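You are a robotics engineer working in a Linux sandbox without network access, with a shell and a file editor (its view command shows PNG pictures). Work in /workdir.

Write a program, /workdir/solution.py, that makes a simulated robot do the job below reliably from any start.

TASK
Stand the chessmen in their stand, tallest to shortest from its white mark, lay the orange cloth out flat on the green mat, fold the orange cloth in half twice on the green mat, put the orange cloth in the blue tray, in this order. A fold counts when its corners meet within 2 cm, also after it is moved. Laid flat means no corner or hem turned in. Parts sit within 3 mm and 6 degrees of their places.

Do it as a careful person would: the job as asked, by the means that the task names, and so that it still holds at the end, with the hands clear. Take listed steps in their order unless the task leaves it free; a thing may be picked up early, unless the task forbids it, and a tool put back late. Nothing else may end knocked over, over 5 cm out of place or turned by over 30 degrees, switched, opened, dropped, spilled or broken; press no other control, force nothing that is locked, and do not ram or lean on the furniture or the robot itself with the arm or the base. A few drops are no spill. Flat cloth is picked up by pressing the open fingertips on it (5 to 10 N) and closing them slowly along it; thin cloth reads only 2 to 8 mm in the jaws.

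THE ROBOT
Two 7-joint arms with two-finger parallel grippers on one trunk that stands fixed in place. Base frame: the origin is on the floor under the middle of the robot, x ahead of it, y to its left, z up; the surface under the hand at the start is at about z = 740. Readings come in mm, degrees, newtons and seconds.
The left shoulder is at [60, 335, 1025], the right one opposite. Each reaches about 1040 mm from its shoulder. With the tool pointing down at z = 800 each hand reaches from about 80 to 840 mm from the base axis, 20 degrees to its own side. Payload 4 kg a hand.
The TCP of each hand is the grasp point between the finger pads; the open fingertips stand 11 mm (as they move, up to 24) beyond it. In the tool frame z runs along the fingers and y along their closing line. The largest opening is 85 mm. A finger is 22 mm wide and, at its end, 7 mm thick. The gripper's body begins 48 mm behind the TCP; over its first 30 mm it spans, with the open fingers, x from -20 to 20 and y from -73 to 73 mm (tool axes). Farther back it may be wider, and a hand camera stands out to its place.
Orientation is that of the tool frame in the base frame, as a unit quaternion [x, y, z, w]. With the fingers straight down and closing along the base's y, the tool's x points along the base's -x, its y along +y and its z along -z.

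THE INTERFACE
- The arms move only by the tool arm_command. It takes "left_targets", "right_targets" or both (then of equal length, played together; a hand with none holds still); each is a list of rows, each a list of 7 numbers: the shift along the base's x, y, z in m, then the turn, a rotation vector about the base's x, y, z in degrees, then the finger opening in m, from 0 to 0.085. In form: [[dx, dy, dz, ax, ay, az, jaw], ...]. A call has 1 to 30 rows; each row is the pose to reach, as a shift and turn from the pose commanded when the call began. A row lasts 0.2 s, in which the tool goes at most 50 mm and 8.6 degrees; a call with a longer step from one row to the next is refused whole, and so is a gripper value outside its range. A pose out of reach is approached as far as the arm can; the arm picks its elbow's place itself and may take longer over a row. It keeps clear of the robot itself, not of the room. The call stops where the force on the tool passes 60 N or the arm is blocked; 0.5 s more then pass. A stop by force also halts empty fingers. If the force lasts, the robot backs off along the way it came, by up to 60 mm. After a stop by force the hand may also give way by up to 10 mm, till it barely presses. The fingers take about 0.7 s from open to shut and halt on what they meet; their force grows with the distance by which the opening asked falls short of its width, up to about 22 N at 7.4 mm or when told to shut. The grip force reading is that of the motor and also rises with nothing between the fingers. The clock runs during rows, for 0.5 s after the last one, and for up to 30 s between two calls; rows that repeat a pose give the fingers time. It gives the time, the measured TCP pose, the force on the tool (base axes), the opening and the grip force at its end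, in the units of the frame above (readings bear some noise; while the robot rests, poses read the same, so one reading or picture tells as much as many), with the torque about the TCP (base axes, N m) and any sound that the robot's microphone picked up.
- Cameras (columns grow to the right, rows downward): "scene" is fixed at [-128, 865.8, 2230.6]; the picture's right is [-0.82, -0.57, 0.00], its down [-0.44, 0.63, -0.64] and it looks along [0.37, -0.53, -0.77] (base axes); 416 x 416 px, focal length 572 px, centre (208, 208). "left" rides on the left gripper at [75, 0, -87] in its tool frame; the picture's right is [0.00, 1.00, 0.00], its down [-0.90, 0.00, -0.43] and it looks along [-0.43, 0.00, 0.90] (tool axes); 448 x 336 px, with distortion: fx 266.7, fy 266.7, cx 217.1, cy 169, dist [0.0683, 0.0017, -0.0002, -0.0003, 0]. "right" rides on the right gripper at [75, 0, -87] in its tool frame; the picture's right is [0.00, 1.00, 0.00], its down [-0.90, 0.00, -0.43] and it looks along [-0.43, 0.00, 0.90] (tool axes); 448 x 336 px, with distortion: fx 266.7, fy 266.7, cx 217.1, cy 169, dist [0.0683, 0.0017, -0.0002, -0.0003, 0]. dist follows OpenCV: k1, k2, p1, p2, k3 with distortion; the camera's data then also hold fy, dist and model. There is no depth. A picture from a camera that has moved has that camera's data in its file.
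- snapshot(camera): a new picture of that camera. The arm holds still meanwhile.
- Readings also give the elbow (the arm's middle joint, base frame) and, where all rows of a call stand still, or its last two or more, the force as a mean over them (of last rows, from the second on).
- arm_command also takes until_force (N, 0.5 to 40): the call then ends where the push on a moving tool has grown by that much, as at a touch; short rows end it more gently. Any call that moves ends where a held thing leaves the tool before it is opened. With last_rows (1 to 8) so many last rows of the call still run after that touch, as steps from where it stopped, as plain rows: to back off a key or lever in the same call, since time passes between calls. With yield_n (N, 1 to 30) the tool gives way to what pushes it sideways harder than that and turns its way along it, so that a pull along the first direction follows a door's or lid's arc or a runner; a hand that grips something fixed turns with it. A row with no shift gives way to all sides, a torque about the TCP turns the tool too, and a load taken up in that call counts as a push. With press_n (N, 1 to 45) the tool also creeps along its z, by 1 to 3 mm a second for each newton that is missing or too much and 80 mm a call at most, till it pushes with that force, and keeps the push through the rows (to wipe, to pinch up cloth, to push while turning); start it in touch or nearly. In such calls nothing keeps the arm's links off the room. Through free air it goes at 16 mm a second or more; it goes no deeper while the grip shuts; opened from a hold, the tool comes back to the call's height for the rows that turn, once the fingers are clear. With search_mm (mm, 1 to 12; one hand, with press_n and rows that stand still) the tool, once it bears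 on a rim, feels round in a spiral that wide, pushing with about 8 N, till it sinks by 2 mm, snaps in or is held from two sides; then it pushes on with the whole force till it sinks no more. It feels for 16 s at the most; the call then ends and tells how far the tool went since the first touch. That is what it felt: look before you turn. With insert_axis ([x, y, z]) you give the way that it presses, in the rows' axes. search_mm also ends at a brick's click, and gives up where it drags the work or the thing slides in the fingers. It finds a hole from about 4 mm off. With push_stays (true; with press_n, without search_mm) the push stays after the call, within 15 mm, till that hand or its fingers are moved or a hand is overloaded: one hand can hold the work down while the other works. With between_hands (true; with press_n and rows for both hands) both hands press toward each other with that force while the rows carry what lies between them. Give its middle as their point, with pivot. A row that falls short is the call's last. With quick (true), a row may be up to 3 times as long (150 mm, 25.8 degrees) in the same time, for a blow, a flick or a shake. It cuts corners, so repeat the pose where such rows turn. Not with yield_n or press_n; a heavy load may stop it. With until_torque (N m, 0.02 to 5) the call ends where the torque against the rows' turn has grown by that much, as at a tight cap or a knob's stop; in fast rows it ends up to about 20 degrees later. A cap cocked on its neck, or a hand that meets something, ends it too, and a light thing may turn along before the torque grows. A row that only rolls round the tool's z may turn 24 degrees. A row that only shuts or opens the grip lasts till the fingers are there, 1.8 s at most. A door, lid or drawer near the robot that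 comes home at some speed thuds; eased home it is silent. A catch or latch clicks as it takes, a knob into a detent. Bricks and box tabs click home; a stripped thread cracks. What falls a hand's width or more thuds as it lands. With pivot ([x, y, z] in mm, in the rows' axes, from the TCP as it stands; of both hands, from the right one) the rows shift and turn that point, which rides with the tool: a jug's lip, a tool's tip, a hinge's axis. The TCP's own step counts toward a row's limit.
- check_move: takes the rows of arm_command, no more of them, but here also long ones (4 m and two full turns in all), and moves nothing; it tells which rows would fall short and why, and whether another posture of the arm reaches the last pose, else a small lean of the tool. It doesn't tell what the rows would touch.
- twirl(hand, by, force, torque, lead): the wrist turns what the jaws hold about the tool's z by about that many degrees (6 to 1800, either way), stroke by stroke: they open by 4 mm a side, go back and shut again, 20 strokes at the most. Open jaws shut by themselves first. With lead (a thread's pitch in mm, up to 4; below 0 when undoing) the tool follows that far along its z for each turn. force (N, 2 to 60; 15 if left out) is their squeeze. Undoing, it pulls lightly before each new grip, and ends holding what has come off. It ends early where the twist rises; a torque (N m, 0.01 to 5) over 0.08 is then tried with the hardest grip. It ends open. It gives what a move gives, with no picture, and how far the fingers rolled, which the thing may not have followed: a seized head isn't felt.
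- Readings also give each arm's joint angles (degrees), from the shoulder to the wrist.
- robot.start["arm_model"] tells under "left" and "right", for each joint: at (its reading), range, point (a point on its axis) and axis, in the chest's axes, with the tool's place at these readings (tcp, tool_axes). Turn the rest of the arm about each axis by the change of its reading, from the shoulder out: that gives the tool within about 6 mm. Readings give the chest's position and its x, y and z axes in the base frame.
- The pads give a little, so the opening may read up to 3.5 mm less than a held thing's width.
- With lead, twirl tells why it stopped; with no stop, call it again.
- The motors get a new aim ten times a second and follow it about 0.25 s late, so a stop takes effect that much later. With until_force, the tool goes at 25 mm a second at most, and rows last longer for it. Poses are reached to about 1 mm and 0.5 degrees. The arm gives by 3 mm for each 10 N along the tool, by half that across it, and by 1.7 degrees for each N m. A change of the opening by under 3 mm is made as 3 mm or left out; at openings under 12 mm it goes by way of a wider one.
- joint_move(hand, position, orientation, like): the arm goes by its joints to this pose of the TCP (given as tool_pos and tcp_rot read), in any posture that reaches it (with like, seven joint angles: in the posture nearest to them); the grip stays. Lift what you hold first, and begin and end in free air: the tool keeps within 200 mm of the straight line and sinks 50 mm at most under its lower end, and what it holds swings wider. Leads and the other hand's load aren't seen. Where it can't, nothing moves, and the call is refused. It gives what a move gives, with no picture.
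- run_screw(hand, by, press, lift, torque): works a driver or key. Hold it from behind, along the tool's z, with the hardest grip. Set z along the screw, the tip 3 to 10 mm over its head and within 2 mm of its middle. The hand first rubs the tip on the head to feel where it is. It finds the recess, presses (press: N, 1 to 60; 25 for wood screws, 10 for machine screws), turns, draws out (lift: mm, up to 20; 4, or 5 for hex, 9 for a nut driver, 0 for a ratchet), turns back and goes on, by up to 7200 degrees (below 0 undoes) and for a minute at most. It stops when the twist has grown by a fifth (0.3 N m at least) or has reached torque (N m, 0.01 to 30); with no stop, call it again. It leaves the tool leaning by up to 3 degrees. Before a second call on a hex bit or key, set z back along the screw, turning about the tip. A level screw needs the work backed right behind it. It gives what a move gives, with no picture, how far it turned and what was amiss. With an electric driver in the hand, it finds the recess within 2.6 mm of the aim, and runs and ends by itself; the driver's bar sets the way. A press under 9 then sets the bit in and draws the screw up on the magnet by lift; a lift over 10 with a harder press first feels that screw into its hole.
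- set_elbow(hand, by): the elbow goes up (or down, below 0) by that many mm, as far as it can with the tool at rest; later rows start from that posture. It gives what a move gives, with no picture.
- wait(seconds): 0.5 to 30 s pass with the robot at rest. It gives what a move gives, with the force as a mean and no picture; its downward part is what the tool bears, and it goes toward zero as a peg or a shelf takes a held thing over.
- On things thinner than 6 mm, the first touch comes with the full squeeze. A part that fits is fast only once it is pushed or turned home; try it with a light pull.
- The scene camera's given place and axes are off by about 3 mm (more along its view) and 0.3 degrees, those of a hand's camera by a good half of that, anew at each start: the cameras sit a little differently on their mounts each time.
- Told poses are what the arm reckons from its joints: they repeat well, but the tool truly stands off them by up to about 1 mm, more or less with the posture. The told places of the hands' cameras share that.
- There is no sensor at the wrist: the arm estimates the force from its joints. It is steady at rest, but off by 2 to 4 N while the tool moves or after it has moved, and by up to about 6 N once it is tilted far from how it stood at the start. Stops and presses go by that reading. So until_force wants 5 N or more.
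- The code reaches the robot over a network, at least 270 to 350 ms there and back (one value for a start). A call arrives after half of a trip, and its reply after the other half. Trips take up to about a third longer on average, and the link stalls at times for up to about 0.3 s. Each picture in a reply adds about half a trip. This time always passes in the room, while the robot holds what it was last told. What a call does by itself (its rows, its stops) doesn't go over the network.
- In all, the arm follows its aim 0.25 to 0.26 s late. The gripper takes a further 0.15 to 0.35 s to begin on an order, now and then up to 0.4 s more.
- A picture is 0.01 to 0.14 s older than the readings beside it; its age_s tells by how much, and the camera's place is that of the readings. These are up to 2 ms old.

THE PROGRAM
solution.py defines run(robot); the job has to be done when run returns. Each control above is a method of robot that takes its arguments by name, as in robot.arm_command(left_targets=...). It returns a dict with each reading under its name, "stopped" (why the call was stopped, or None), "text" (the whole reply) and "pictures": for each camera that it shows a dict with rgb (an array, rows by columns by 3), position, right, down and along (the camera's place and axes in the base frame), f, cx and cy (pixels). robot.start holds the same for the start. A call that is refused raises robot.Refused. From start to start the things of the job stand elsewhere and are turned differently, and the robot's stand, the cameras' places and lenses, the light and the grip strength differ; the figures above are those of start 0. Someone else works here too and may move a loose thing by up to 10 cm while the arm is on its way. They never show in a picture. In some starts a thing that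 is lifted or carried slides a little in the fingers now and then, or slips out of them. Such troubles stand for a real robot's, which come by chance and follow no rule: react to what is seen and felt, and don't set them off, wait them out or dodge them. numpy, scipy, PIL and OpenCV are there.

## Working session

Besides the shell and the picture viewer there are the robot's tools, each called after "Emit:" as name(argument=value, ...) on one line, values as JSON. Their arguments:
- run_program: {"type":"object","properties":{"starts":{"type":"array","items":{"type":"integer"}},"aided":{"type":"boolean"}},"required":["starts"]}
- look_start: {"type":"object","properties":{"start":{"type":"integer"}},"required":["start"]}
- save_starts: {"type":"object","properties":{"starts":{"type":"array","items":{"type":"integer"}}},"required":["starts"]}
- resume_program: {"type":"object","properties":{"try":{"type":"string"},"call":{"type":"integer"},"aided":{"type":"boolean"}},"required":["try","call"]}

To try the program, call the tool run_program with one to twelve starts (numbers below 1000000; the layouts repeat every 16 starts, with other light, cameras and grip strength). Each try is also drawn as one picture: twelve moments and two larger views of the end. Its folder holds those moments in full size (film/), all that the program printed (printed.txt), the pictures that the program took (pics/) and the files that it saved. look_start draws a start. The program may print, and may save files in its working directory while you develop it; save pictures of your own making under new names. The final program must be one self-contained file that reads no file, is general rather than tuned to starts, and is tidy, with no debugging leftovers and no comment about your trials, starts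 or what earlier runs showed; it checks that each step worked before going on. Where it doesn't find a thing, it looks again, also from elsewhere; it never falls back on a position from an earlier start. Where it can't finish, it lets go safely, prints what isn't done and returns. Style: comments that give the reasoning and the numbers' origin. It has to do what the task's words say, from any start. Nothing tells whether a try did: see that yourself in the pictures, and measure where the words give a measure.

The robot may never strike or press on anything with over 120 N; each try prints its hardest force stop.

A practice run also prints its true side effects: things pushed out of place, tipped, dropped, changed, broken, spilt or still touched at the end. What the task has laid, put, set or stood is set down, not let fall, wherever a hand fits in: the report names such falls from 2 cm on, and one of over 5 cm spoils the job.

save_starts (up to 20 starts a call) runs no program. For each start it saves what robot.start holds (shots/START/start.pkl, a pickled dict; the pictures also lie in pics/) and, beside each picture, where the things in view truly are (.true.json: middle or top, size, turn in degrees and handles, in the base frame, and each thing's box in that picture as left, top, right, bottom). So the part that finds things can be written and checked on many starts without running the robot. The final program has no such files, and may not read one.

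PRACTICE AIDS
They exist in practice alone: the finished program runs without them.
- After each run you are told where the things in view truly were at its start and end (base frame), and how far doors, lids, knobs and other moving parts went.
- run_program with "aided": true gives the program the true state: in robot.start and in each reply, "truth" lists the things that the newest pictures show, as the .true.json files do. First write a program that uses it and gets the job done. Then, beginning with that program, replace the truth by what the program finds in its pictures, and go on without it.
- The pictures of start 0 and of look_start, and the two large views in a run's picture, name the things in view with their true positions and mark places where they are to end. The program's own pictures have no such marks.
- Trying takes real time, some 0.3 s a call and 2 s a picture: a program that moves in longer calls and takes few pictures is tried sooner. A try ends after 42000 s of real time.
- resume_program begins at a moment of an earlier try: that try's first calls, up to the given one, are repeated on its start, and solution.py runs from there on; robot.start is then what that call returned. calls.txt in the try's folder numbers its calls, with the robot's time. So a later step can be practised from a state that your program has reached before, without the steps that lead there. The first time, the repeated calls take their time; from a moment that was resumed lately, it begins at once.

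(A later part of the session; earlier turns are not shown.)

```bash
cd /workdir && cat dev/parts/50_chess.py
```

```text
# ---- Step 1: the chessmen

class Chess:
    """Stands the chessmen in their stand with the left hand, on whose side they are."""
    HAND = "left"
    JAW = 32.0                              # 6 mm of play on each side of a chessman
    CLEAR = TABLE + 108.0                   # over a king in the stand, by 16 mm
    # A hole leaves 1 mm of play. After a miss the aim is tried again a little off, mostly along the camera's view.
    PECKS = ((0, 0), (0, 0), (1.3, 0), (-1.3, 0), (0, 1.3), (0, -1.3))

    def __init__(self, station):
        self.at = station
        self.stand, self.row = None, [None] * len(ROW)

    # -- Where things are

    def hole(self, slot):
        """Where the sole of that place's chessman belongs."""
        return self.stand.out((HOLES[slot], 0.0, STAND_TOP - HOLE_DEPTH))

    def seated(self, slot):
        man = self.row[slot]
        return man is not None and man.tilt < 6.0 and norm(man.sole - self.hole(slot)) < 6.0

    def others(self, slot):
        return [man for other, man in enumerate(self.row) if man is not None and other != slot]

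    def obstacles(self, slot=None):
        top = np.moveaxis(np.mgrid[-130:131:10, -26:27:13, STAND_TOP:STAND_TOP + 1], 0, -1).reshape(-1, 3)
        return np.concatenate([leaflet_points(self.at.leaflet), self.stand.out(top),
                               *[man.rings.reshape(-1, 3) for man in self.others(slot)]])

    def ground(self, xy):
        on_stand = (np.abs(self.stand.within(xy)) < np.array(STAND_SIZE) / 2).all(axis=-1)
        return np.where(on_stand, STAND_TOP, self.at.ground(xy))

    def find_stand(self, turn):
        pictures = self.at.survey(self.HAND, turn)
        stand = find_stand(pictures, self.stand)
        if stand is None:
            raise LookAgain("the stand isn't in view")
        self.stand = stand
        return pictures

    def take_stock(self, turn):
        """Finds the stand and the chessmen in wide views, and tells the chessmen apart in close ones."""
        self.at.shift({self.HAND: [(0, 0, 0, OPEN)]})
        wide = self.find_stand(turn)
        if turn > 0 and None in self.row:       # one may have rolled across the mat
            wide += self.at.survey(self.HAND, turn, ((380, 60, 0), (560, 20, 0), (480, -140, 30)))
        self.row = [None] * len(ROW)
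        holes = [self.hole(slot) for slot in range(len(ROW))]
        fits = [fit_man(pawn, best_views(pawn, wide, ())) for pawn in (Man("pawn", hole) for hole in holes)]
        filled = [hole for hole, (pawn, _, share) in zip(holes, fits) if share > 0.3 and norm(pawn.sole - hole) < 10.0]
        loose = [np.append(xy, self.ground(xy)) for xy in find_standing(wide)
                 if self.may_be_man(xy) and min(norm(xy - hole[:2]) for hole in holes) > 14.0][:9]
        soles = filled + loose
        close = [self.look_at_slant(sole, soles) for sole in sorted(loose, key=lambda sole: sole[1])]
        close += [self.look_at_row(along) for along in (-170.0, -85.0, 0.0, 85.0, 170.0) if filled]
        self.row = name_standing(soles, close, holes)
        standing = self.others(None)
        for guess in find_lying(wide, standing, self.ground) if None in self.row else ():
            missing = [kind for kind, man in zip(ROW, self.row) if man is None]
            if missing and self.may_be_man(guess.middle[:2]):
                man, _, share = fit_lying(set(missing), guess, [Evidence(self.look_down(guess), guess, standing)])
                LOG("   lying", guess.middle, man.kind, man.middle, man.axis, share)
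                if share > 0.6:
                    self.row[[kind == man.kind and known is None for kind, known in zip(ROW, self.row)].index(True)] = man
        TRUE(self.at, "row", "brass", [m and (m.kind, m.middle, m.tilt) for m in self.row])

    def may_be_man(self, xy):
        """Leaves out the leaflet's prints, and the things on the next table, beyond the leaflet's far end."""
        beyond = self.at.leaflet is not None and self.at.leaflet.within(xy)[1] > LEAFLET_WIDTH / 2 + 100.0
        return not beyond and not self.at.on_leaflet(xy) and xy[1] > self.at.mat.middle[1] - MAT_SIZE / 2

    # -- Moving and looking

    def go(self, *way, **options):
        stopped = self.at.move(self.HAND, *way, **options)
        if stopped:
            raise LookAgain(stopped)

    def touch_down(self, pose):
        """Slowly down to that pose or to a light touch before it; gives the pose reached."""
        stopped = self.at.move(self.HAND, pose, step=2.0, until_force=6.0)
        if stopped and "left the tool" in stopped:
            raise LookAgain(stopped)
        return self.at.pose(self.HAND)

    def grip(self):
        self.at.shift({self.HAND: [(0, 0, 0, 0.0)] * 3})
        TRUE(self.at, "closed", "none")
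        if not 12.0 < self.at.width(self.HAND) < 24.0:
            raise LookAgain("no chessman is in the fingers")
        return self.at.pose(self.HAND)

    def let_go(self):
        """Opens, and draws back along the fingers."""
        self.at.shift({self.HAND: [(0, 0, 0, self.JAW)] * 2})
        now = self.at.pose(self.HAND)
        self.at.move(self.HAND, now.but(by=now.axes[:, 2] / now.axes[2, 2] * max(self.CLEAR - now.tips[2], 0.0)))

    def roomiest(self, poses, slot, cost):
        """The pose that keeps the hand clearest of all else; with 10 mm to spare, the one of least cost."""
        obstacles = self.obstacles(slot)
        return max(poses, key=lambda pose: min(clearance(pose, obstacles), 10.0) - max(strain(self.HAND, pose), 0.0) - cost(pose))

    def yaws(self, xy):
        return np.arange(*yaw_range(self.HAND, xy), 5.0)

    def look_at_slant(self, sole, soles):
        """Heights show best at a slant, from a side on which no other chessman is in line."""
        def in_line(pose):
            offsets = [Frame(sole[:2], pose.yaw).within(other) for other in soles if other is not sole]
            return sum(max(0.0, 30.0 - abs(side)) for ahead, side in offsets if abs(ahead) < 90) / 10 + abs(pose.yaw - 70) / 200

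        self.go(self.roomiest([Pose((0, 0, 0), yaw).with_tips(sole[:2] - toward(yaw) * 60.0, self.CLEAR)
                               for yaw in self.yaws(sole)[::2] if 0 < yaw < 135], None, in_line), rest=1)
        return self.at.look(self.HAND)

    def look_at_row(self, along):
        """A view from beside the stand. Views from beyond its ends show a lean that those from its middle don't."""
        camera = min((self.stand.out((along, side)) for side in (-110.0, 110.0)), key=lambda xy: xy[0])
        yaw = np.clip(heading(self.stand.out((0.5 * along, 0.0)) - camera), *yaw_range(self.HAND, camera))
        self.go(Pose((0, 0, 0), yaw).with_tips(camera + toward(yaw) * CAMERA_AT[0], self.CLEAR), rest=1)
        return self.at.look(self.HAND)

    def look_down(self, man):
        """A view of a lying chessman from the side and above, with the fingers well apart."""
        xy = man.middle[:2]
        self.go(self.roomiest([Pose((0, 0, 0), yaw).with_tips(xy + toward(yaw) * 35.0, self.CLEAR) for yaw in self.yaws(xy)[::2]],
                              None, lambda pose: abs(toward(pose.yaw) @ man.axis[:2]) + abs(pose.yaw - 60) / 200), rest=1)
        return self.at.look(self.HAND)

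    # -- Standing chessmen

    def pick(self, slot):
        """Takes a standing chessman by its collar and lifts it; gives how far its sole is below the TCP."""
        man = self.row[slot]

        def grasp(man, yaw):
            xy = man.at(0.6 * GRIP_AT[man.kind])[:2]
            return Pose((*xy, man.sole[2] + GRIP_AT[man.kind] + tip_length(18.0)), yaw, jaw=self.JAW)

        # One that leans has to lean along the gap between the fingers.
        pose = self.roomiest([grasp(man, yaw) for yaw in self.yaws(man.sole)], slot,
                             lambda pose: abs(pose.yaw - 80) / 100 + 80 * abs(across(toward(pose.yaw)) @ man.axis[:2]))
        self.go(pose.with_tips(pose.p[:2], self.CLEAR), rest=1)
        # Someone may have moved it meanwhile.
        man, _, share = fit_man(man, [Evidence(self.at.look(self.HAND), man, self.others(slot))])
        TRUE(self.at, "hover", man.kind, man.middle, share, pose.yaw, clearance(pose, self.obstacles(slot)))
        if share < 0.6 or norm(man.sole - self.row[slot].sole) > 9.0:
            raise LookAgain(f"the {man.kind} isn't where it was")
        pose = grasp(man, pose.yaw)
        self.go(pose.with_tips(pose.p[:2], self.CLEAR), pose, step=25.0, rest=1)
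        held = self.grip()
        depth = held.p[2] - man.sole[2]
        self.go(held.but(p=(*held.p[:2], self.CLEAR + depth)))
        return depth

    def over_hole(self, slot, depth, rise):
        """The pose that holds the sole so high over the hole's rim, turned to fit between the neighbours."""
        along = 90.0 + wrap(self.stand.turn - 90.0, 180.0)
        poses = [Pose(self.hole(slot) + UP * depth, yaw, jaw=self.JAW) for yaw in self.yaws(self.hole(slot))]
        pose = self.roomiest(poses, slot, lambda pose: abs(pose.yaw - along) / 100)
        return pose.but(by=UP * (HOLE_DEPTH + rise), jaw=0.0)

    def follow_stand(self, slot, depth):
        """Brings the carried chessman over its hole, after the stand if someone has moved that."""
        for turn in range(1, 4):
            self.go(self.over_hole(slot, depth, self.CLEAR - STAND_TOP), rest=1)
            stand, match = fit_stand(self.stand, [self.at.look(self.HAND)])
            TRUE(self.at, "above", ROW[slot], stand.middle, stand.turn, match)
            if match > 0.2:
                self.stand = stand
                return
            seated = [other for other in range(len(ROW)) if other != slot and self.seated(other)]
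            self.find_stand(turn)
            for other in seated:
                self.row[other] = Man(ROW[other], self.hole(other))

    def insert(self, slot, depth):
        """Lowers the carried chessman into its hole; tells whether it sank all the way."""
        over, rim = self.over_hole(slot, depth, 25.0), STAND_TOP + depth
        self.go(over.but(p=(*over.p[:2], self.CLEAR + depth)))
        for peck in self.PECKS:
            self.go(over, step=25.0, rest=2)
            picture, now = self.at.look(self.HAND), self.at.pose(self.HAND)
            offset = offset_to_hole(picture, now.p + now.axes[:, 2] * depth, self.hole(slot))
            TRUE(self.at, "over", ROW[slot], offset, now.yaw)
            if offset is None:
                return False
            aim = Frame(now.p[:2] + offset, now.yaw).out(peck)
            self.go(over.but(p=(*aim, rim + 6.0)), step=10.0, rest=2)
            sunk = rim - self.touch_down(over.but(p=(*aim, rim - HOLE_DEPTH - 3.0))).p[2]
            TRUE(self.at, "down", ROW[slot], sunk, peck)
            if sunk > HOLE_DEPTH - 1.1:
                return True
            self.go(over.but(p=(*aim, rim + 14.0)))
            if abs(sunk) > 2.5:             # neither on the rim nor home: it has slid or turned in the fingers
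                return False
        return False

    def free_places(self, slot):
        """Places on the mat with nothing near them, the nearest to the hand first."""
        places = self.at.mat.out(np.moveaxis(np.mgrid[-120:121:40, -120:121:40], 0, -1).reshape(-1, 2))
        things, hand = self.obstacles(slot)[:, :2], self.at.pose(self.HAND).p[:2]
        return sorted(places, key=lambda xy: norm(xy - hand) + 20 * max(0.0, 90.0 - np.linalg.norm(things - xy, axis=1).min()))

    def set_aside(self, slot, depth):
        """Stands the carried chessman on the mat."""
        xy, now = self.free_places(slot)[0], self.at.pose(self.HAND)
        above = Pose((*xy, self.CLEAR + depth), np.clip(now.yaw, *yaw_range(self.HAND, xy)), jaw=0.0)
        self.go(now.but(p=(*now.p[:2], above.p[2])), above, above.but(p=(*xy, MAT_TOP + depth + 14.0)))
        self.touch_down(above.but(p=(*xy, MAT_TOP + depth - 5.0)))
        self.let_go()
        self.row[slot] = Man(ROW[slot], (*xy, MAT_TOP))

    def seat(self, slot):
        for other, man in enumerate(self.row):
            in_the_way = other != slot and man is not None and norm(man.middle[:2] - self.hole(slot)[:2]) < 24.0
            if in_the_way or other == slot and 6.0 < man.tilt and not man.lies:     # on the mat it rights itself
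                self.stand_up(other)
                self.set_aside(other, self.pick(other))
        for _ in range(3):
            self.stand_up(slot)
            depth = self.pick(slot)
            try:
                self.follow_stand(slot, depth)
                if self.insert(slot, depth):
                    self.let_go()
                    self.row[slot] = Man(ROW[slot], self.hole(slot))
                    return
            finally:
                if self.at.jaw[self.HAND] == 0.0 and self.at.width(self.HAND) > 8.0:
                    self.set_aside(slot, depth)
        raise LookAgain(f"the {ROW[slot]} doesn't go into its hole")

    # -- Chessmen that have fallen over

    def raising(self, man, slot):
        """The poses to take a lying chessman at 45 degrees and to stand it down at 45 degrees the other way;
        None where there is no room for them. The camera is on the foot's side, where it stays off the table."""
        way, collar = unit(man.axis[:2]), man.at(COLLAR[man.kind])
        low, high = yaw_range(self.HAND, collar)
        yaw, ground = low + (heading(way) - low) % 360.0, float(self.at.ground(collar))
        # The pads' lowest corner, 8 mm from the fingertips' middle at this lean, goes right under the collar.
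        take = Pose((0, 0, 0), yaw, way * 45.0, 18.0).with_tips(collar[:2] - way * 8.0, ground + 1.5).but(jaw=self.JAW)
        put = take.but(lean=-take.lean, p=(0, 0, 0))
        put = put.but(p=np.append(collar[:2], ground) - put.axes @ take.axes.T @ (man.sole - take.p))
        level = abs(man.middle[2] - ground - LYING_AXIS) < 5.0 and abs(self.at.past_mat(collar)) > 20.0
        if not (level and low + 45.0 < yaw < high - 45.0):
            return None
        poses, obstacles = (take, take.but(lean=(0, 0)), put), self.obstacles(slot)
        if all(strain(self.HAND, pose.but(by=UP * rise)) < 0 and clearance(pose, obstacles) > 8.0
               for pose in poses for rise in (0.0, 100.0)):
            return take, put
        return None

    def carry_lying(self, slot):
        """Lays a lying chessman on the mat, turned so that there is room to raise it."""
        man = self.row[slot]
        grasps = [Pose((0, 0, 0), yaw + askew, jaw=self.JAW).with_tips(man.at(along)[:2], man.middle[2] - LYING_AXIS + 3.0)
                  for yaw in yaws_closing_along(self.HAND, man.middle, across(man.axis))
                  for askew in (0.0, -15.0, 15.0) for along in (COLLAR[man.kind], 8.0)]
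        grasp = self.roomiest(grasps, slot, lambda pose: grasps.index(pose) % 6 / 10)
        TRUE(self.at, "carry", man.kind, grasp.p, grasp.yaw, clearance(grasp, self.obstacles(slot)))
        self.go(grasp.with_tips(grasp.p[:2], self.CLEAR), grasp.but(by=UP * 22.0))
        self.go(self.touch_down(grasp).but(by=UP))
        held = self.grip()
        # The jaws have squared it, so it now lies along the tool.
        foot_first = toward(held.yaw) @ man.axis[:2] > 0
        for xy in self.free_places(slot):
            for yaw in sorted(self.yaws(xy)[::3], key=lambda yaw: abs(yaw - held.yaw)):
                way = toward(yaw) * (1 if foot_first else -1)
                laid = Man(man.kind, (*(xy - way * norm((grasp.p - man.sole)[:2])), MAT_TOP + LYING_AXIS), (*way, 0.0))
                if all(self.raising(Man(man.kind, laid.sole, (*toward(heading(way) + roll), 0.0)), slot) for roll in (-15, 15)):
                    down = held.but(yaw=yaw, jaw=18.0).with_tips(xy, MAT_TOP).but(jaw=0.0)
                    self.go(held.with_tips(held.p[:2], self.CLEAR + 10.0), down.with_tips(xy, self.CLEAR + 10.0), down.but(by=UP * 14.0))
                    self.touch_down(down)
                    self.let_go()
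                    self.row[slot] = laid
                    return
        raise LookAgain(f"there is no room to raise the {man.kind}")

    def stand_up(self, slot):
        for _ in range(3):
            man = self.row[slot]
            if not man.lies:
                return
            man, _, share = fit_lying([man.kind], man, [Evidence(self.look_down(man), man, self.others(slot))])
            TRUE(self.at, "lies", man.kind, man.middle, man.axis, share)
            if share < 0.6:
                raise LookAgain(f"the {man.kind} isn't where it lay")
            self.row[slot], poses = man, self.raising(man, slot)
            if poses is None:
                self.carry_lying(slot)
                continue
            take, put = poses
            self.go(take.but(by=UP * 105.0), take.but(by=UP * 22.0))
            self.go(self.touch_down(take).but(by=UP * 0.5))
            self.grip()
            take, put = take.but(jaw=0.0), put.but(jaw=0.0)
            self.go(take.but(by=UP * 70.0), put.but(by=UP * 40.0), put.but(by=UP * 12.0), step=25.0)
            TRUE(self.at, "raised", man.kind)
            self.touch_down(put.but(by=-UP * 6.0))
            TRUE(self.at, "put", man.kind, self.at.pose(self.HAND).p[2] - put.p[2])
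            self.let_go()
            xy = man.at(COLLAR[man.kind])[:2]
            self.row[slot] = Man(man.kind, (*xy, self.at.ground(xy)))
        if self.row[slot].lies:
            raise LookAgain(f"the {ROW[slot]} still lies")

    def run(self):
        """Each turn begins with a fresh look, so the last one checks the finished row."""
        for turn in range(16):
            try:
                self.take_stock(turn)
                left = [slot for slot in range(len(ROW)) if not self.seated(slot)]
                if not left:
                    return
                # Fallen ones come last, when the others are out of the way.
                for slot in sorted((slot for slot in left if self.row[slot]), key=lambda slot: self.row[slot].lies):
                    self.seat(slot)
            except LookAgain as why:
                TRUE(self.at, "LOOK AGAIN %s" % why, "brass")
                self.let_go()
        raise GiveUp("the chessmen aren't all in their stand")
```

```bash
cd /workdir && cat dev/parts/base0.py dev/parts/dbg.py dev/parts/dbg2.py dev/parts/exp1.py dev/parts/run.py dev/lib.py dev/tile.py dev/last.sh; ls runs
```

```text
import math, time, pickle
import numpy as np, cv2
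from scipy.spatial.transform import Rotation as Rot

DOWN = np.diag([-1.0, 1.0, -1.0])
def rz(d): return Rot.from_euler('z', d, degrees=True).as_matrix()
def ry(d): return Rot.from_euler('y', d, degrees=True).as_matrix()
def rx(d): return Rot.from_euler('x', d, degrees=True).as_matrix()
def down(yaw=0, pitch=0): return rz(yaw) @ ry(pitch) @ DOWN

class Bot:
    def __init__(s, robot):
        s.r = robot; s.last = robot.start
        s.jaw = {h: min(85, robot.start[h+'_width']) for h in ('left','right')}
    def pos(s,h): return np.array(s.last[h+'_tool_pos'],float)
    def rot(s,h): return Rot.from_quat(s.last[h+'_tcp_rot']).as_matrix()
    def take(s,rep):
        d=dict(s.last); d.update(rep); s.last=d; return rep
    def go(s, goals, step=45, turn=8, hold=0, **kw):
        n=1; info={}
        for h,(p,R,j) in goals.items():
            p0,R0=s.pos(h),s.rot(h)
            d=np.zeros(3) if p is None else np.array(p,float)-p0
            w=np.zeros(3) if R is None else Rot.from_matrix(R@R0.T).as_rotvec(degrees=True)
            if j is not None: s.jaw[h]=j
            info[h]=(d,w)
            n=max(n,math.ceil(np.linalg.norm(d)/step),math.ceil(np.linalg.norm(w)/turn))
        done=0
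        while done<n:
            k=min(30-hold,n-done)
            rows={h+'_targets':[list(d*i/n/1000)+list(w*i/n)+[s.jaw[h]/1000] for i in list(range(1,k+1))+[k]*hold] for h,(d,w) in info.items()}
            rep=s.take(s.r.arm_command(**rows,**kw)); done+=k
            if rep['stopped']: print('stopped',rep['stopped']); break
        return rep
    def move(s,h,p=None,R=None,j=None,**kw): return s.go({h:(p,R,j)},**kw)
    def snap(s,c): return s.take(s.r.snapshot(camera=c))['pictures'][c]
    def aim(s,h,target,dist,yaw=0,elev=90):
        # camera looks at target from dist, elev degrees above the level
        R=down(yaw, (elev-64.5))
        along=R@np.array([-0.43,0,0.903]); cam=np.array(target)-along*dist
        return cam-R@np.array([75,0,-87.]),R
def things(rep,name): return [t for t in rep.get('truth',{}).get('things',rep.get('truth',[])) if name in t['name']] if isinstance(rep.get('truth'),dict) else [t for t in rep.get('truth',[]) if name in t['name']]
def cloth(rep):
    t=things(rep,'cloth'); return t[0] if t else None
def show(b,tag,h='right'):
    r=b.last; c=cloth(r)
    print(tag,'t',r['clock'],h,r[h+'_tool_pos'],'F',r[h+'_wrist_force'],'w',r[h+'_width'],r[h+'_finger_force'],'stop',r['stopped'],'| cloth',c and (c['own_corners'],c['top_z'],c['lies_open']),'real %.0f'%(time.time()-T0))
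    for l in r['text'].split('\n'):
        if not l.startswith(('left_','right_','chest','clock','taken')) and 'joints allow' not in l: print('    >',l)
T0=time.time()
def path(b, ways, step=45, turn=8, hold=0, **kw):
    """ways: {hand:[(p,R,j),...]} equal length"""
    hs=list(ways); cur={h:(b.pos(h),b.rot(h),b.jaw[h]) for h in hs}; seq={h:[] for h in hs}
    for k in range(len(ways[hs[0]])):
        n=1; seg={}
        for h in hs:
            p,R,j=ways[h][k]; p0,R0,j0=cur[h]
            p=p0 if p is None else np.array(p,float); R=R0 if R is None else R; j=j0 if j is None else j
            w=Rot.from_matrix(R@R0.T).as_rotvec(degrees=True)
            n=max(n,math.ceil(np.linalg.norm(p-p0)/step),math.ceil(np.linalg.norm(w)/turn)); seg[h]=(p0,R0,p,w,j); cur[h]=(p,R,j)
        for h in hs:
            p0,R0,p,w,j=seg[h]
            seq[h]+=[(p0+(p-p0)*i/n,Rot.from_rotvec(w*i/n,degrees=True).as_matrix()@R0,j) for i in range(1,n+1)]
    for h in hs: seq[h]+=[seq[h][-1]]*hold; b.jaw[h]=cur[h][2]
    for i in range(0,len(seq[hs[0]]),30):
        rows={h+'_targets':[list((p-b.pos(h))/1000)+list(Rot.from_matrix(R@b.rot(h).T).as_rotvec(degrees=True))+[j/1000] for p,R,j in seq[h][i:i+30]] for h in hs}
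        rep=b.take(b.r.arm_command(**rows,**kw))
        if rep['stopped']: print('stopped',rep['stopped']); break
    return rep
def corners(b): return np.array(cloth(b.last)['own_corners'])
def yaw_for(h,ang):
    # closing line at angle ang (deg, base) -> yaw in the hand's range
    y=(ang-90)%180
    return y if h=='left' else (y-180 if y>0 else 0)
def pinch(b,goals,z=744,op=36,press=7):
    path(b,{h:[([p[0],p[1],z+70],down(y),op)] for h,(p,y) in goals.items()})
    path(b,{h:[([p[0],p[1],z+25],down(y),op)] for h,(p,y) in goals.items()},step=20)
    for h in goals:
        b.take(b.r.arm_command(**{h+'_targets':[[0,0,0,0,0,0,j/1000] for j in [op,op,op]+list(np.linspace(op,0,7)[1:])+[0,0]]},press_n=press)); b.jaw[h]=0
        show(b,'pinch',h)
def ang(v): return math.degrees(math.atan2(v[1],v[0]))
def unit(v): v=np.array(v,float); return v/np.linalg.norm(v)
def both(b,pts,g,y0=-80,**kw):
    return path(b,{'left':[([x,y0+g/2,z],down(a),None) for x,z,a in pts],'right':[([x,y0-g/2,z],down(-a),None) for x,z,a in pts]},**kw)
def pinch2(b,goals,z=744,op=30,press=7):
    path(b,{h:[([p[0],p[1],z+70],down(y),op)] for h,(p,y) in goals.items()})
    path(b,{h:[([p[0],p[1],z+23],down(y),op)] for h,(p,y) in goals.items()},step=20)
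    b.take(b.r.arm_command(**{h+'_targets':[[0,0,0,0,0,0,j/1000] for j in [op,op,op]+list(np.linspace(op,0,4)[1:])+[0,0]] for h in goals},press_n=press))
    for h in goals: b.jaw[h]=0; show(b,'pinch',h)
def dart(c,i,inset=24):
    d=unit(unit(c[(i+1)%4,:2]-c[i,:2])+unit(c[(i-1)%4,:2]-c[i,:2]))
    return c[i,:2]+d*inset, (ang(d))%360-180
def rowsj(b,h,js,**kw):
    t=b.last['clock']; r=b.take(b.r.arm_command(**{h+'_targets':[[0,0,0,0,0,0,j/1000] for j in js]},**kw)); b.jaw[h]=js[-1]
    print('   jaw',js[-1],'dt %.1f'%(r['clock']-t),'z',r[h+'_tool_pos'][2],'F',r[h+'_wrist_force'],'w',r[h+'_width'],r[h+'_finger_force'],r['stopped'])
def tipz(op): return 24-60+math.sqrt(60**2-(op/2-5)**2)
def pinch3(b,goals,z=744,op=50,press=7,n=1,approach=True):
    if approach: path(b,{h:[([p[0],p[1],z+70],down(y),op)] for h,(p,y) in goals.items()})
    path(b,{h:[([p[0],p[1],z+tipz(op)+1],down(y),op)] for h,(p,y) in goals.items()},step=20)
    t=b.last['clock']
    b.take(b.r.arm_command(**{h+'_targets':[[0,0,0,0,0,0,op/1000]]*3 for h in goals},press_n=press))
    for h in goals: print('   touch',b.pos(h)[2],b.last[h+'_wrist_force'])
    js=list(np.linspace(op,0,n+1)[1:])+[0,0,0,0]
    b.take(b.r.arm_command(**{h+'_targets':[[0,0,(tipz(j)-tipz(op))/1000,0,0,0,j/1000] for j in js] for h in goals}))
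    for h in goals:
        b.jaw[h]=0; r=b.last; print('   closed dt %.1f'%(r['clock']-t),'z',r[h+'_tool_pos'][2],'F',r[h+'_wrist_force'],'w',r[h+'_width'],r[h+'_finger_force'],r['stopped'])
def spread(b,goals,z=744,op=20,press=4):
    # goals: hand:(p,yaw,delta)
    path(b,{h:[([p[0],p[1],z+70],down(y),op)] for h,(p,y,d) in goals.items()})
    path(b,{h:[([p[0],p[1],z+tipz(op)+1],down(y),op)] for h,(p,y,d) in goals.items()},step=20)
    fr=[0,0,0,.2,.4,.6,.8,1,1]
    b.take(b.r.arm_command(**{h+'_targets':[[d[0]*f/1000,d[1]*f/1000,0,0,0,0,op/1000] for f in fr] for h,(p,y,d) in goals.items()},press_n=press))
    for h in goals: show(b,'spread',h)
    path(b,{h:[(b.pos(h)+[0,0,60],None,op)] for h in goals}); show(b,'up')
def park(b):
    path(b,{'left':[([430,-70,1070],down(0),85)],'right':[([450,-380,1000],down(0),85)]}); b.snap('left'); show(b,'park')
def fold1(b,ins=15,side=22,op=50,end=18,tilt=0,zend=774,back=0,rel=40,mode='x'):
    b.snap('left'); c=corners(b)
    G={};T={}
    for h,i,j,k,s in(('left',1,0,2,1),('right',2,3,1,-1)):
        u=unit(c[j,:2]-c[i,:2]); v=unit(c[k,:2]-c[i,:2])
        G[h]=(c[i,:2]+u*ins+v*side,{'x':90*s,'dart':45*s,'y':0}[mode]); T[h]=c[j,:2]-u*end+v*side
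    path(b,{h:[([p[0],p[1],900],down(y),op)] for h,(p,y) in G.items()})
    pinch3(b,G,op=op); show(b,'p'); b.snap('left')
    ways={h:[] for h in G}
    for h,(p,y) in G.items():
        for f,z,t in((0.05,790,0),(0.4,885,0.3),(0.6,885,0.6),(0.93,795,1),(1,zend,1)):
            q=p+(T[h]-p)*f; Rt=ry(-tilt*t)
            tip=np.array([q[0],q[1],z-24]); R=Rt@down(y)
            ways[h].append((tip-R[:,2]*24+[0,0,11*math.sin(math.radians(tilt*t))],R,0))
    path(b,ways,step=25,hold=1); show(b,'over'); b.snap('left')
    path(b,{h:[(None,None,rel)] for h in G},hold=1); show(b,'open'); b.snap('left')
    path(b,{h:[(b.pos(h)+[-back,0,15],None,rel),(b.pos(h)+[-back,0,100],None,rel)] for h in G},step=20)
    park(b); c=corners(b); print('miss',c[1]-c[0],c[2]-c[3])
def sweep(b,h,edge,u,yaw,op=55,out=10,tilt=2,z=744,press=7,n=4,share=1.0,base=None):
    """edge: point on the edge, u: unit inward."""
    u3=np.r_[u,0]; p=edge+u*(op/2-out)
    R=Rot.from_rotvec(np.cross(u3,[0,0,1])*tilt,degrees=True).as_matrix()@down(yaw)
    tip=np.r_[p,z]
    path(b,{h:[(tip-R[:,2]*tipz(op)+[0,0,70],R,op)]})
    path(b,{h:[(tip-R[:,2]*tipz(op)+[0,0,2.5],R,op)]},step=20)
    b.take(b.r.arm_command(**{h+'_targets':[[0,0,0,0,0,0,op/1000]]*3},press_n=press))
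    print('   touch',b.pos(h),b.last[h+'_wrist_force'],b.last[h+'_wrist_torque']); b.snap(h)
    js=list(np.linspace(op,0,n+1)[1:])+[0,0,0,0]
    b.take(b.r.arm_command(**{h+'_targets':[list(u*(op-j)/2000*share)+[(tipz(j)-tipz(op))/1000,0,0,0,j/1000] for j in js]})); b.jaw[h]=0
    show(b,'closed',h); b.snap(h)
def frame(u,cam,lean=0,tilt=0):
    """closing line along u (inward), camera toward cam; wrist leans to the camera side by lean; outer finger lower by tilt"""
    x=np.r_[cam,0]; z=np.array([0,0,-1.]); R=np.c_[x,np.cross(z,x),z]
    R=R@ry(-lean)
    return Rot.from_rotvec(np.cross(np.r_[u,0],[0,0,1])*tilt,degrees=True).as_matrix()@R
def tcp_for(p,z,R,op):
    # lowest fingertip edge at height z, fingertips' middle over p
    t=np.r_[p,z]-R[:,2]*tipz(op); t[2]+=11*abs(R[2,0]); return t
def sweep2(b,G,op=45,out=8,z=744,press=7,n=3,snap=True):
    P={h:e+u*(op/2-out) for h,(e,u,R) in G.items()}
    path(b,{h:[(tcp_for(P[h],z+70,R,op),R,op)] for h,(e,u,R) in G.items()}); show(b,'above',list(G)[0])
    path(b,{h:[(tcp_for(P[h],z+2.5,R,op),R,op)] for h,(e,u,R) in G.items()},step=20)
    b.take(b.r.arm_command(**{h+'_targets':[[0,0,0,0,0,0,op/1000]]*3 for h in G},press_n=press))
    for h in G: print('   touch',b.pos(h),b.last[h+'_wrist_force'])
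    js=list(np.linspace(op,0,n+1)[1:])+[0,0,0,0]
    b.take(b.r.arm_command(**{h+'_targets':[list(u*(op-j)/2000)+[(tipz(j)-tipz(op))/1000,0,0,0,j/1000] for j in js] for h,(e,u,R) in G.items()}))
    for h in G:
        b.jaw[h]=0; show(b,'closed',h)
        if snap: b.snap(h)
    return {h:e+u*(op-out) for h,(e,u,R) in G.items()}

import time, pickle
T0=time.time()
def things(rep,name): return [t for t in rep.get('truth',[]) if name in t['name']]
def tcloth(a):
    t=things(a.read,'cloth'); return t[0] if t else None
def tcorners(a): return np.array(tcloth(a)['own_corners'])
def show(a,tag,*hands):
    r=a.read; c=tcloth(a); s=f"{tag} t{r['clock']:.0f} "
    for h in hands: s+=f"{h[0]} {[round(v) for v in r[h+'_tool_pos']]} F{r[h+'_wrist_force']} w{r[h+'_width']}/{r[h+'_finger_force']} "
    if c: s+=f"| {[[round(v) for v in k] for k in c['own_corners']]} top{c['top_z']:.0f} {c['lies_open']}"
    print(s.replace(', ',','))
    for l in r['text'].split('\n'):
        if not l.startswith(('left_','right_','chest','clock','taken')) and 'joints allow' not in l: print('    >',l[:170])
def snap(a,h):
    r=a.robot.snapshot(camera=h); a.read['truth']=r.get('truth',[]); return r['pictures'][h]

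import re
np.set_printoptions(precision=1,suppress=True,linewidth=250)
LOGF=open('log.txt','w')
def fmt(v):
    if isinstance(v,(float,np.floating)): return '%.2f'%v
    if isinstance(v,(list,tuple)): return '['+' '.join(fmt(x) for x in v)+']'
    return re.sub(r'\s+',' ',str(v)).replace('[ ','[')
def LOG(*a): print(*[fmt(x) for x in a],file=LOGF,flush=True)
def TRUE(a,tag,name,*v):
    r=a.read; h='left'
    t=[(np.array(x['centre']),x['tilt'] if 'brass' in x['name'] else x['yaw']) for x in r.get('truth',[]) if ('brass' in x['name'] and name in x['name']) or 'stand' in x['name']]
    LOG(tag,name,'t%.0f'%r['clock'],np.array(r[h+'_tool_pos']),'w%s'%r[h+'_width'],*v,'|',t)
    for l in r['text'].split('\n'):
        if not l.startswith(('left_','right_','chest','clock','taken')) and 'joints allow' not in l and 'as much as was asked' not in l: LOG('    >',l[:200])
def sweep(a,G,op=45,out=8,z=744,press=10,n=3):
    """G: hand -> (edge point, inward, Pose)"""
    a.follow({h:[P.but(jaw=op).with_tips(e+u*(op/2-out),z+60)] for h,(e,u,P) in G.items()}); show(a,'above',*G)
    a.follow({h:[P.but(jaw=op).with_tips(e+u*(op/2-out),z+2)] for h,(e,u,P) in G.items()},step=20)
    a.shift({h:[(0,0,0,op)]*3 for h in G},press_n=press); show(a,'touch',*G)
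    js=list(np.linspace(op,0,n+1)[1:])+[0,0,0,0]
    a.shift({h:[(*(u*(op-j)/2),tip_length(j)-tip_length(op),j) for j in js] for h,(e,u,P) in G.items()}); show(a,'closed',*G)
    return {h:a.pose(h).tips[:2] for h in G}
def run(robot):
    at=Station(robot)
    at.get_bearings()
    try: Chess(at).run(); print('chess done',at.read['clock'])
    except GiveUp as e: print(e)
import json,glob,sys,os,pickle,re
import numpy as np, cv2
def build(*names):
    src=''.join(open(f).read() for f in sorted(glob.glob('/workdir/dev/parts/[0-9][0-9]_*.py')) if not names or os.path.basename(f)[:2] in names)
    g={'LOG':lambda *a:print(*a,end=' '),'TRUE':lambda *a:None}; exec(compile(src,'parts','exec'),g); return g
def shot(f):
    f=f.rsplit('.',1)[0] if f.endswith(('.png','.json')) else f
    d=json.load(open(f+'.json')); d['rgb']=cv2.imread(f+'.png')[:,:,::-1].copy(); return d
def save(f,rgb): cv2.imwrite(f,np.clip(rgb,0,255).astype(np.uint8)[:,:,::-1] if rgb.ndim==3 else np.clip(rgb,0,255).astype(np.uint8))
def tile(ims,cols):
    ims=[np.dstack([i]*3) if i.ndim==2 else i for i in ims]
    H=max(i.shape[0] for i in ims); W=max(i.shape[1] for i in ims); rows=(len(ims)+cols-1)//cols
    o=np.zeros((rows*H,cols*W,3),np.float32)
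    for k,i in enumerate(ims): o[k//cols*H:k//cols*H+i.shape[0],k%cols*W:k%cols*W+i.shape[1]]=i
    return o
np.set_printoptions(precision=1,suppress=True,linewidth=200)
def survey(run,G):
    out=pickle.load(open(glob.glob(f'/workdir/runs/{run}')[0]+'/survey.pkl','rb'))
    gains={h:G['white_balance']([o[2] for o in out if o[0]==h][:4]) for h in('left','right')}
    pics=[(o[0],G['Picture'](o[2],o[1],gains[o[0]])) for o in out]
    T={}
    for o in out:
        for t in o[3]: T[(t['name'],tuple(t.get('centre',t.get('top'))))]=t
    return pics,list(T.values()),gains
def up(im): return np.ascontiguousarray(im[::-1,::-1])
import sys,cv2,numpy as np,os
# tile.py out cols scale files...
out,cols,sc=sys.argv[1],int(sys.argv[2]),float(sys.argv[3])
ims=[]
for f in sys.argv[4:]:
    im=cv2.imread(f); im=cv2.resize(im,None,fx=sc,fy=sc,interpolation=cv2.INTER_CUBIC if sc>1 else cv2.INTER_AREA)
    cv2.putText(im,os.path.basename(f)[:-4],(4,16),0,0.5,(0,255,255),1); ims.append(im)
H=max(i.shape[0] for i in ims); W=max(i.shape[1] for i in ims)
rows=(len(ims)+cols-1)//cols
o=np.zeros((rows*H,cols*W,3),np.uint8)
for k,i in enumerate(ims): o[k//cols*H:k//cols*H+i.shape[0],k%cols*W:k%cols*W+i.shape[1]]=i
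cv2.imwrite(out,o)
#!/bin/bash
# last.sh n cols scale [run]
r=${4:-$(ls -d runs/* | tail -1)}
python3 dev/tile.py dev/v.png ${2:-4} ${3:-1} $(ls $r/pics/*.png | tail -n $1)
echo $r; tail -n 3 $r/calls.txt | tr '\n' ';'
002_start0
003_start0
004_start0
005_start0
006_start0
007_start0
008_start0
009_start0
010_start0
011_start0
012_start0
013_start0
014_start0
015_start0
016_start0
017_start0
018_start0
019_start0
020_start0
021_start0
022_start0
023_start0
024_start0
025_start0
026_start0
027_start16
027_start17
027_start18
027_start19
027_start20
027_start21
027_start22
027_start23
029_start24
029_start25
029_start26
029_start27
030_start24
030_start25
030_start27
030_start35
030_start37
030_start39
031_start39
031_start44
031_start45
031_start46
031_start47
```

```bash
cd /workdir && ls runs/031_start39/pics | head -30; ls runs/030_start24/pics | head; python3 dev/tile.py dev/v.png 4 1 $(for r in 027_start16 027_start17 027_start18 027_start19 027_start20 027_start21 027_start22 027_start23 029_start24 029_start25 029_start26 029_start27; do ls runs/$r/pics/*right.png | sed -n 2p; done)
```

```text
000_left.json
000_left.png
000_right.json
000_right.png
000_scene.json
000_scene.png
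005_right.json
005_right.png
007_right.json
007_right.png
010_right.json
010_right.png
012_right.json
012_right.png
016_left.json
016_left.png
019_left.json
019_left.png
021_left.json
021_left.png
024_left.json
024_left.png
028_left.json
028_left.png
030_left.json
030_left.png
033_left.json
033_left.png
035_left.json
035_left.png
000_left.json
000_left.png
000_right.json
000_right.png
000_scene.json
000_scene.png
005_right.json
005_right.png
007_right.json
007_right.png
```

View /workdir/dev/v.png

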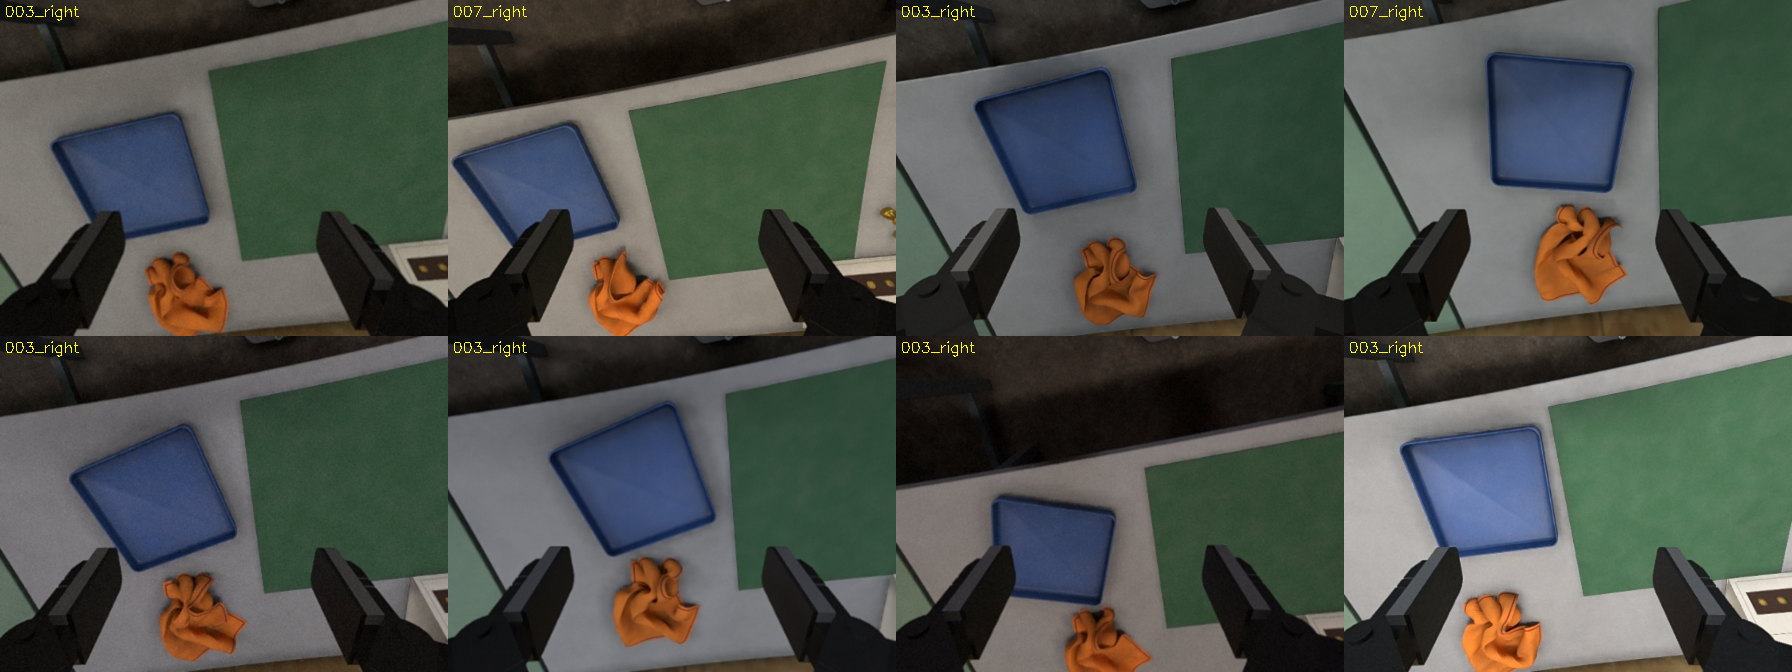

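```bash
cd /workdir && for r in 003 004 005 006 007 008 009 010 011 012 013 014; do echo $r $(ls runs/${r}_start0/pics/*.png | xargs -n1 basename | sed 's/.png//' | tr '\n' ' '); done
```

```text
003 000_left 000_right 000_scene 002_right 006_right 009_right 011_right 015_right 016_scene 018_left
004 016_right 019_right 024_right 026_left
005 017_right 020_right 025_left 031_left 033_left 035_scene 037_left 039_left 040_scene
006 041_scene 048_left 049_right
007 048_right 054_right 058_scene 060_left 064_left 065_right 069_left
008 070_left 071_left 077_left 084_left
009 071_left 072_left 078_left 085_left
010 071_left 072_left 075_right 077_right 079_right 082_right 084_right 086_right 089_right 092_right
011 071_left 072_left 078_right 080_right 087_right 089_right 096_right 098_right 105_right 107_right 113_right 116_right
012 071_left 072_left 080_right 088_right 097_right 105_right
013 071_left 072_left 086_left
014 087_left 088_left 097_left 105_left
```

```bash
cd /workdir/runs && python3 ../dev/tile.py ../dev/v.png 4 1 003_start0/pics/{002_right,006_right,018_left}.png 004_start0/pics/026_left.png 005_start0/pics/{017_right,020_right,025_left,031_left,037_left}.png 006_start0/pics/048_left.png 007_start0/pics/{048_right,060_left,064_left,069_left}.png 013_start0/pics/086_left.png 014_start0/pics/105_left.png
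```

```text
(no output)
```

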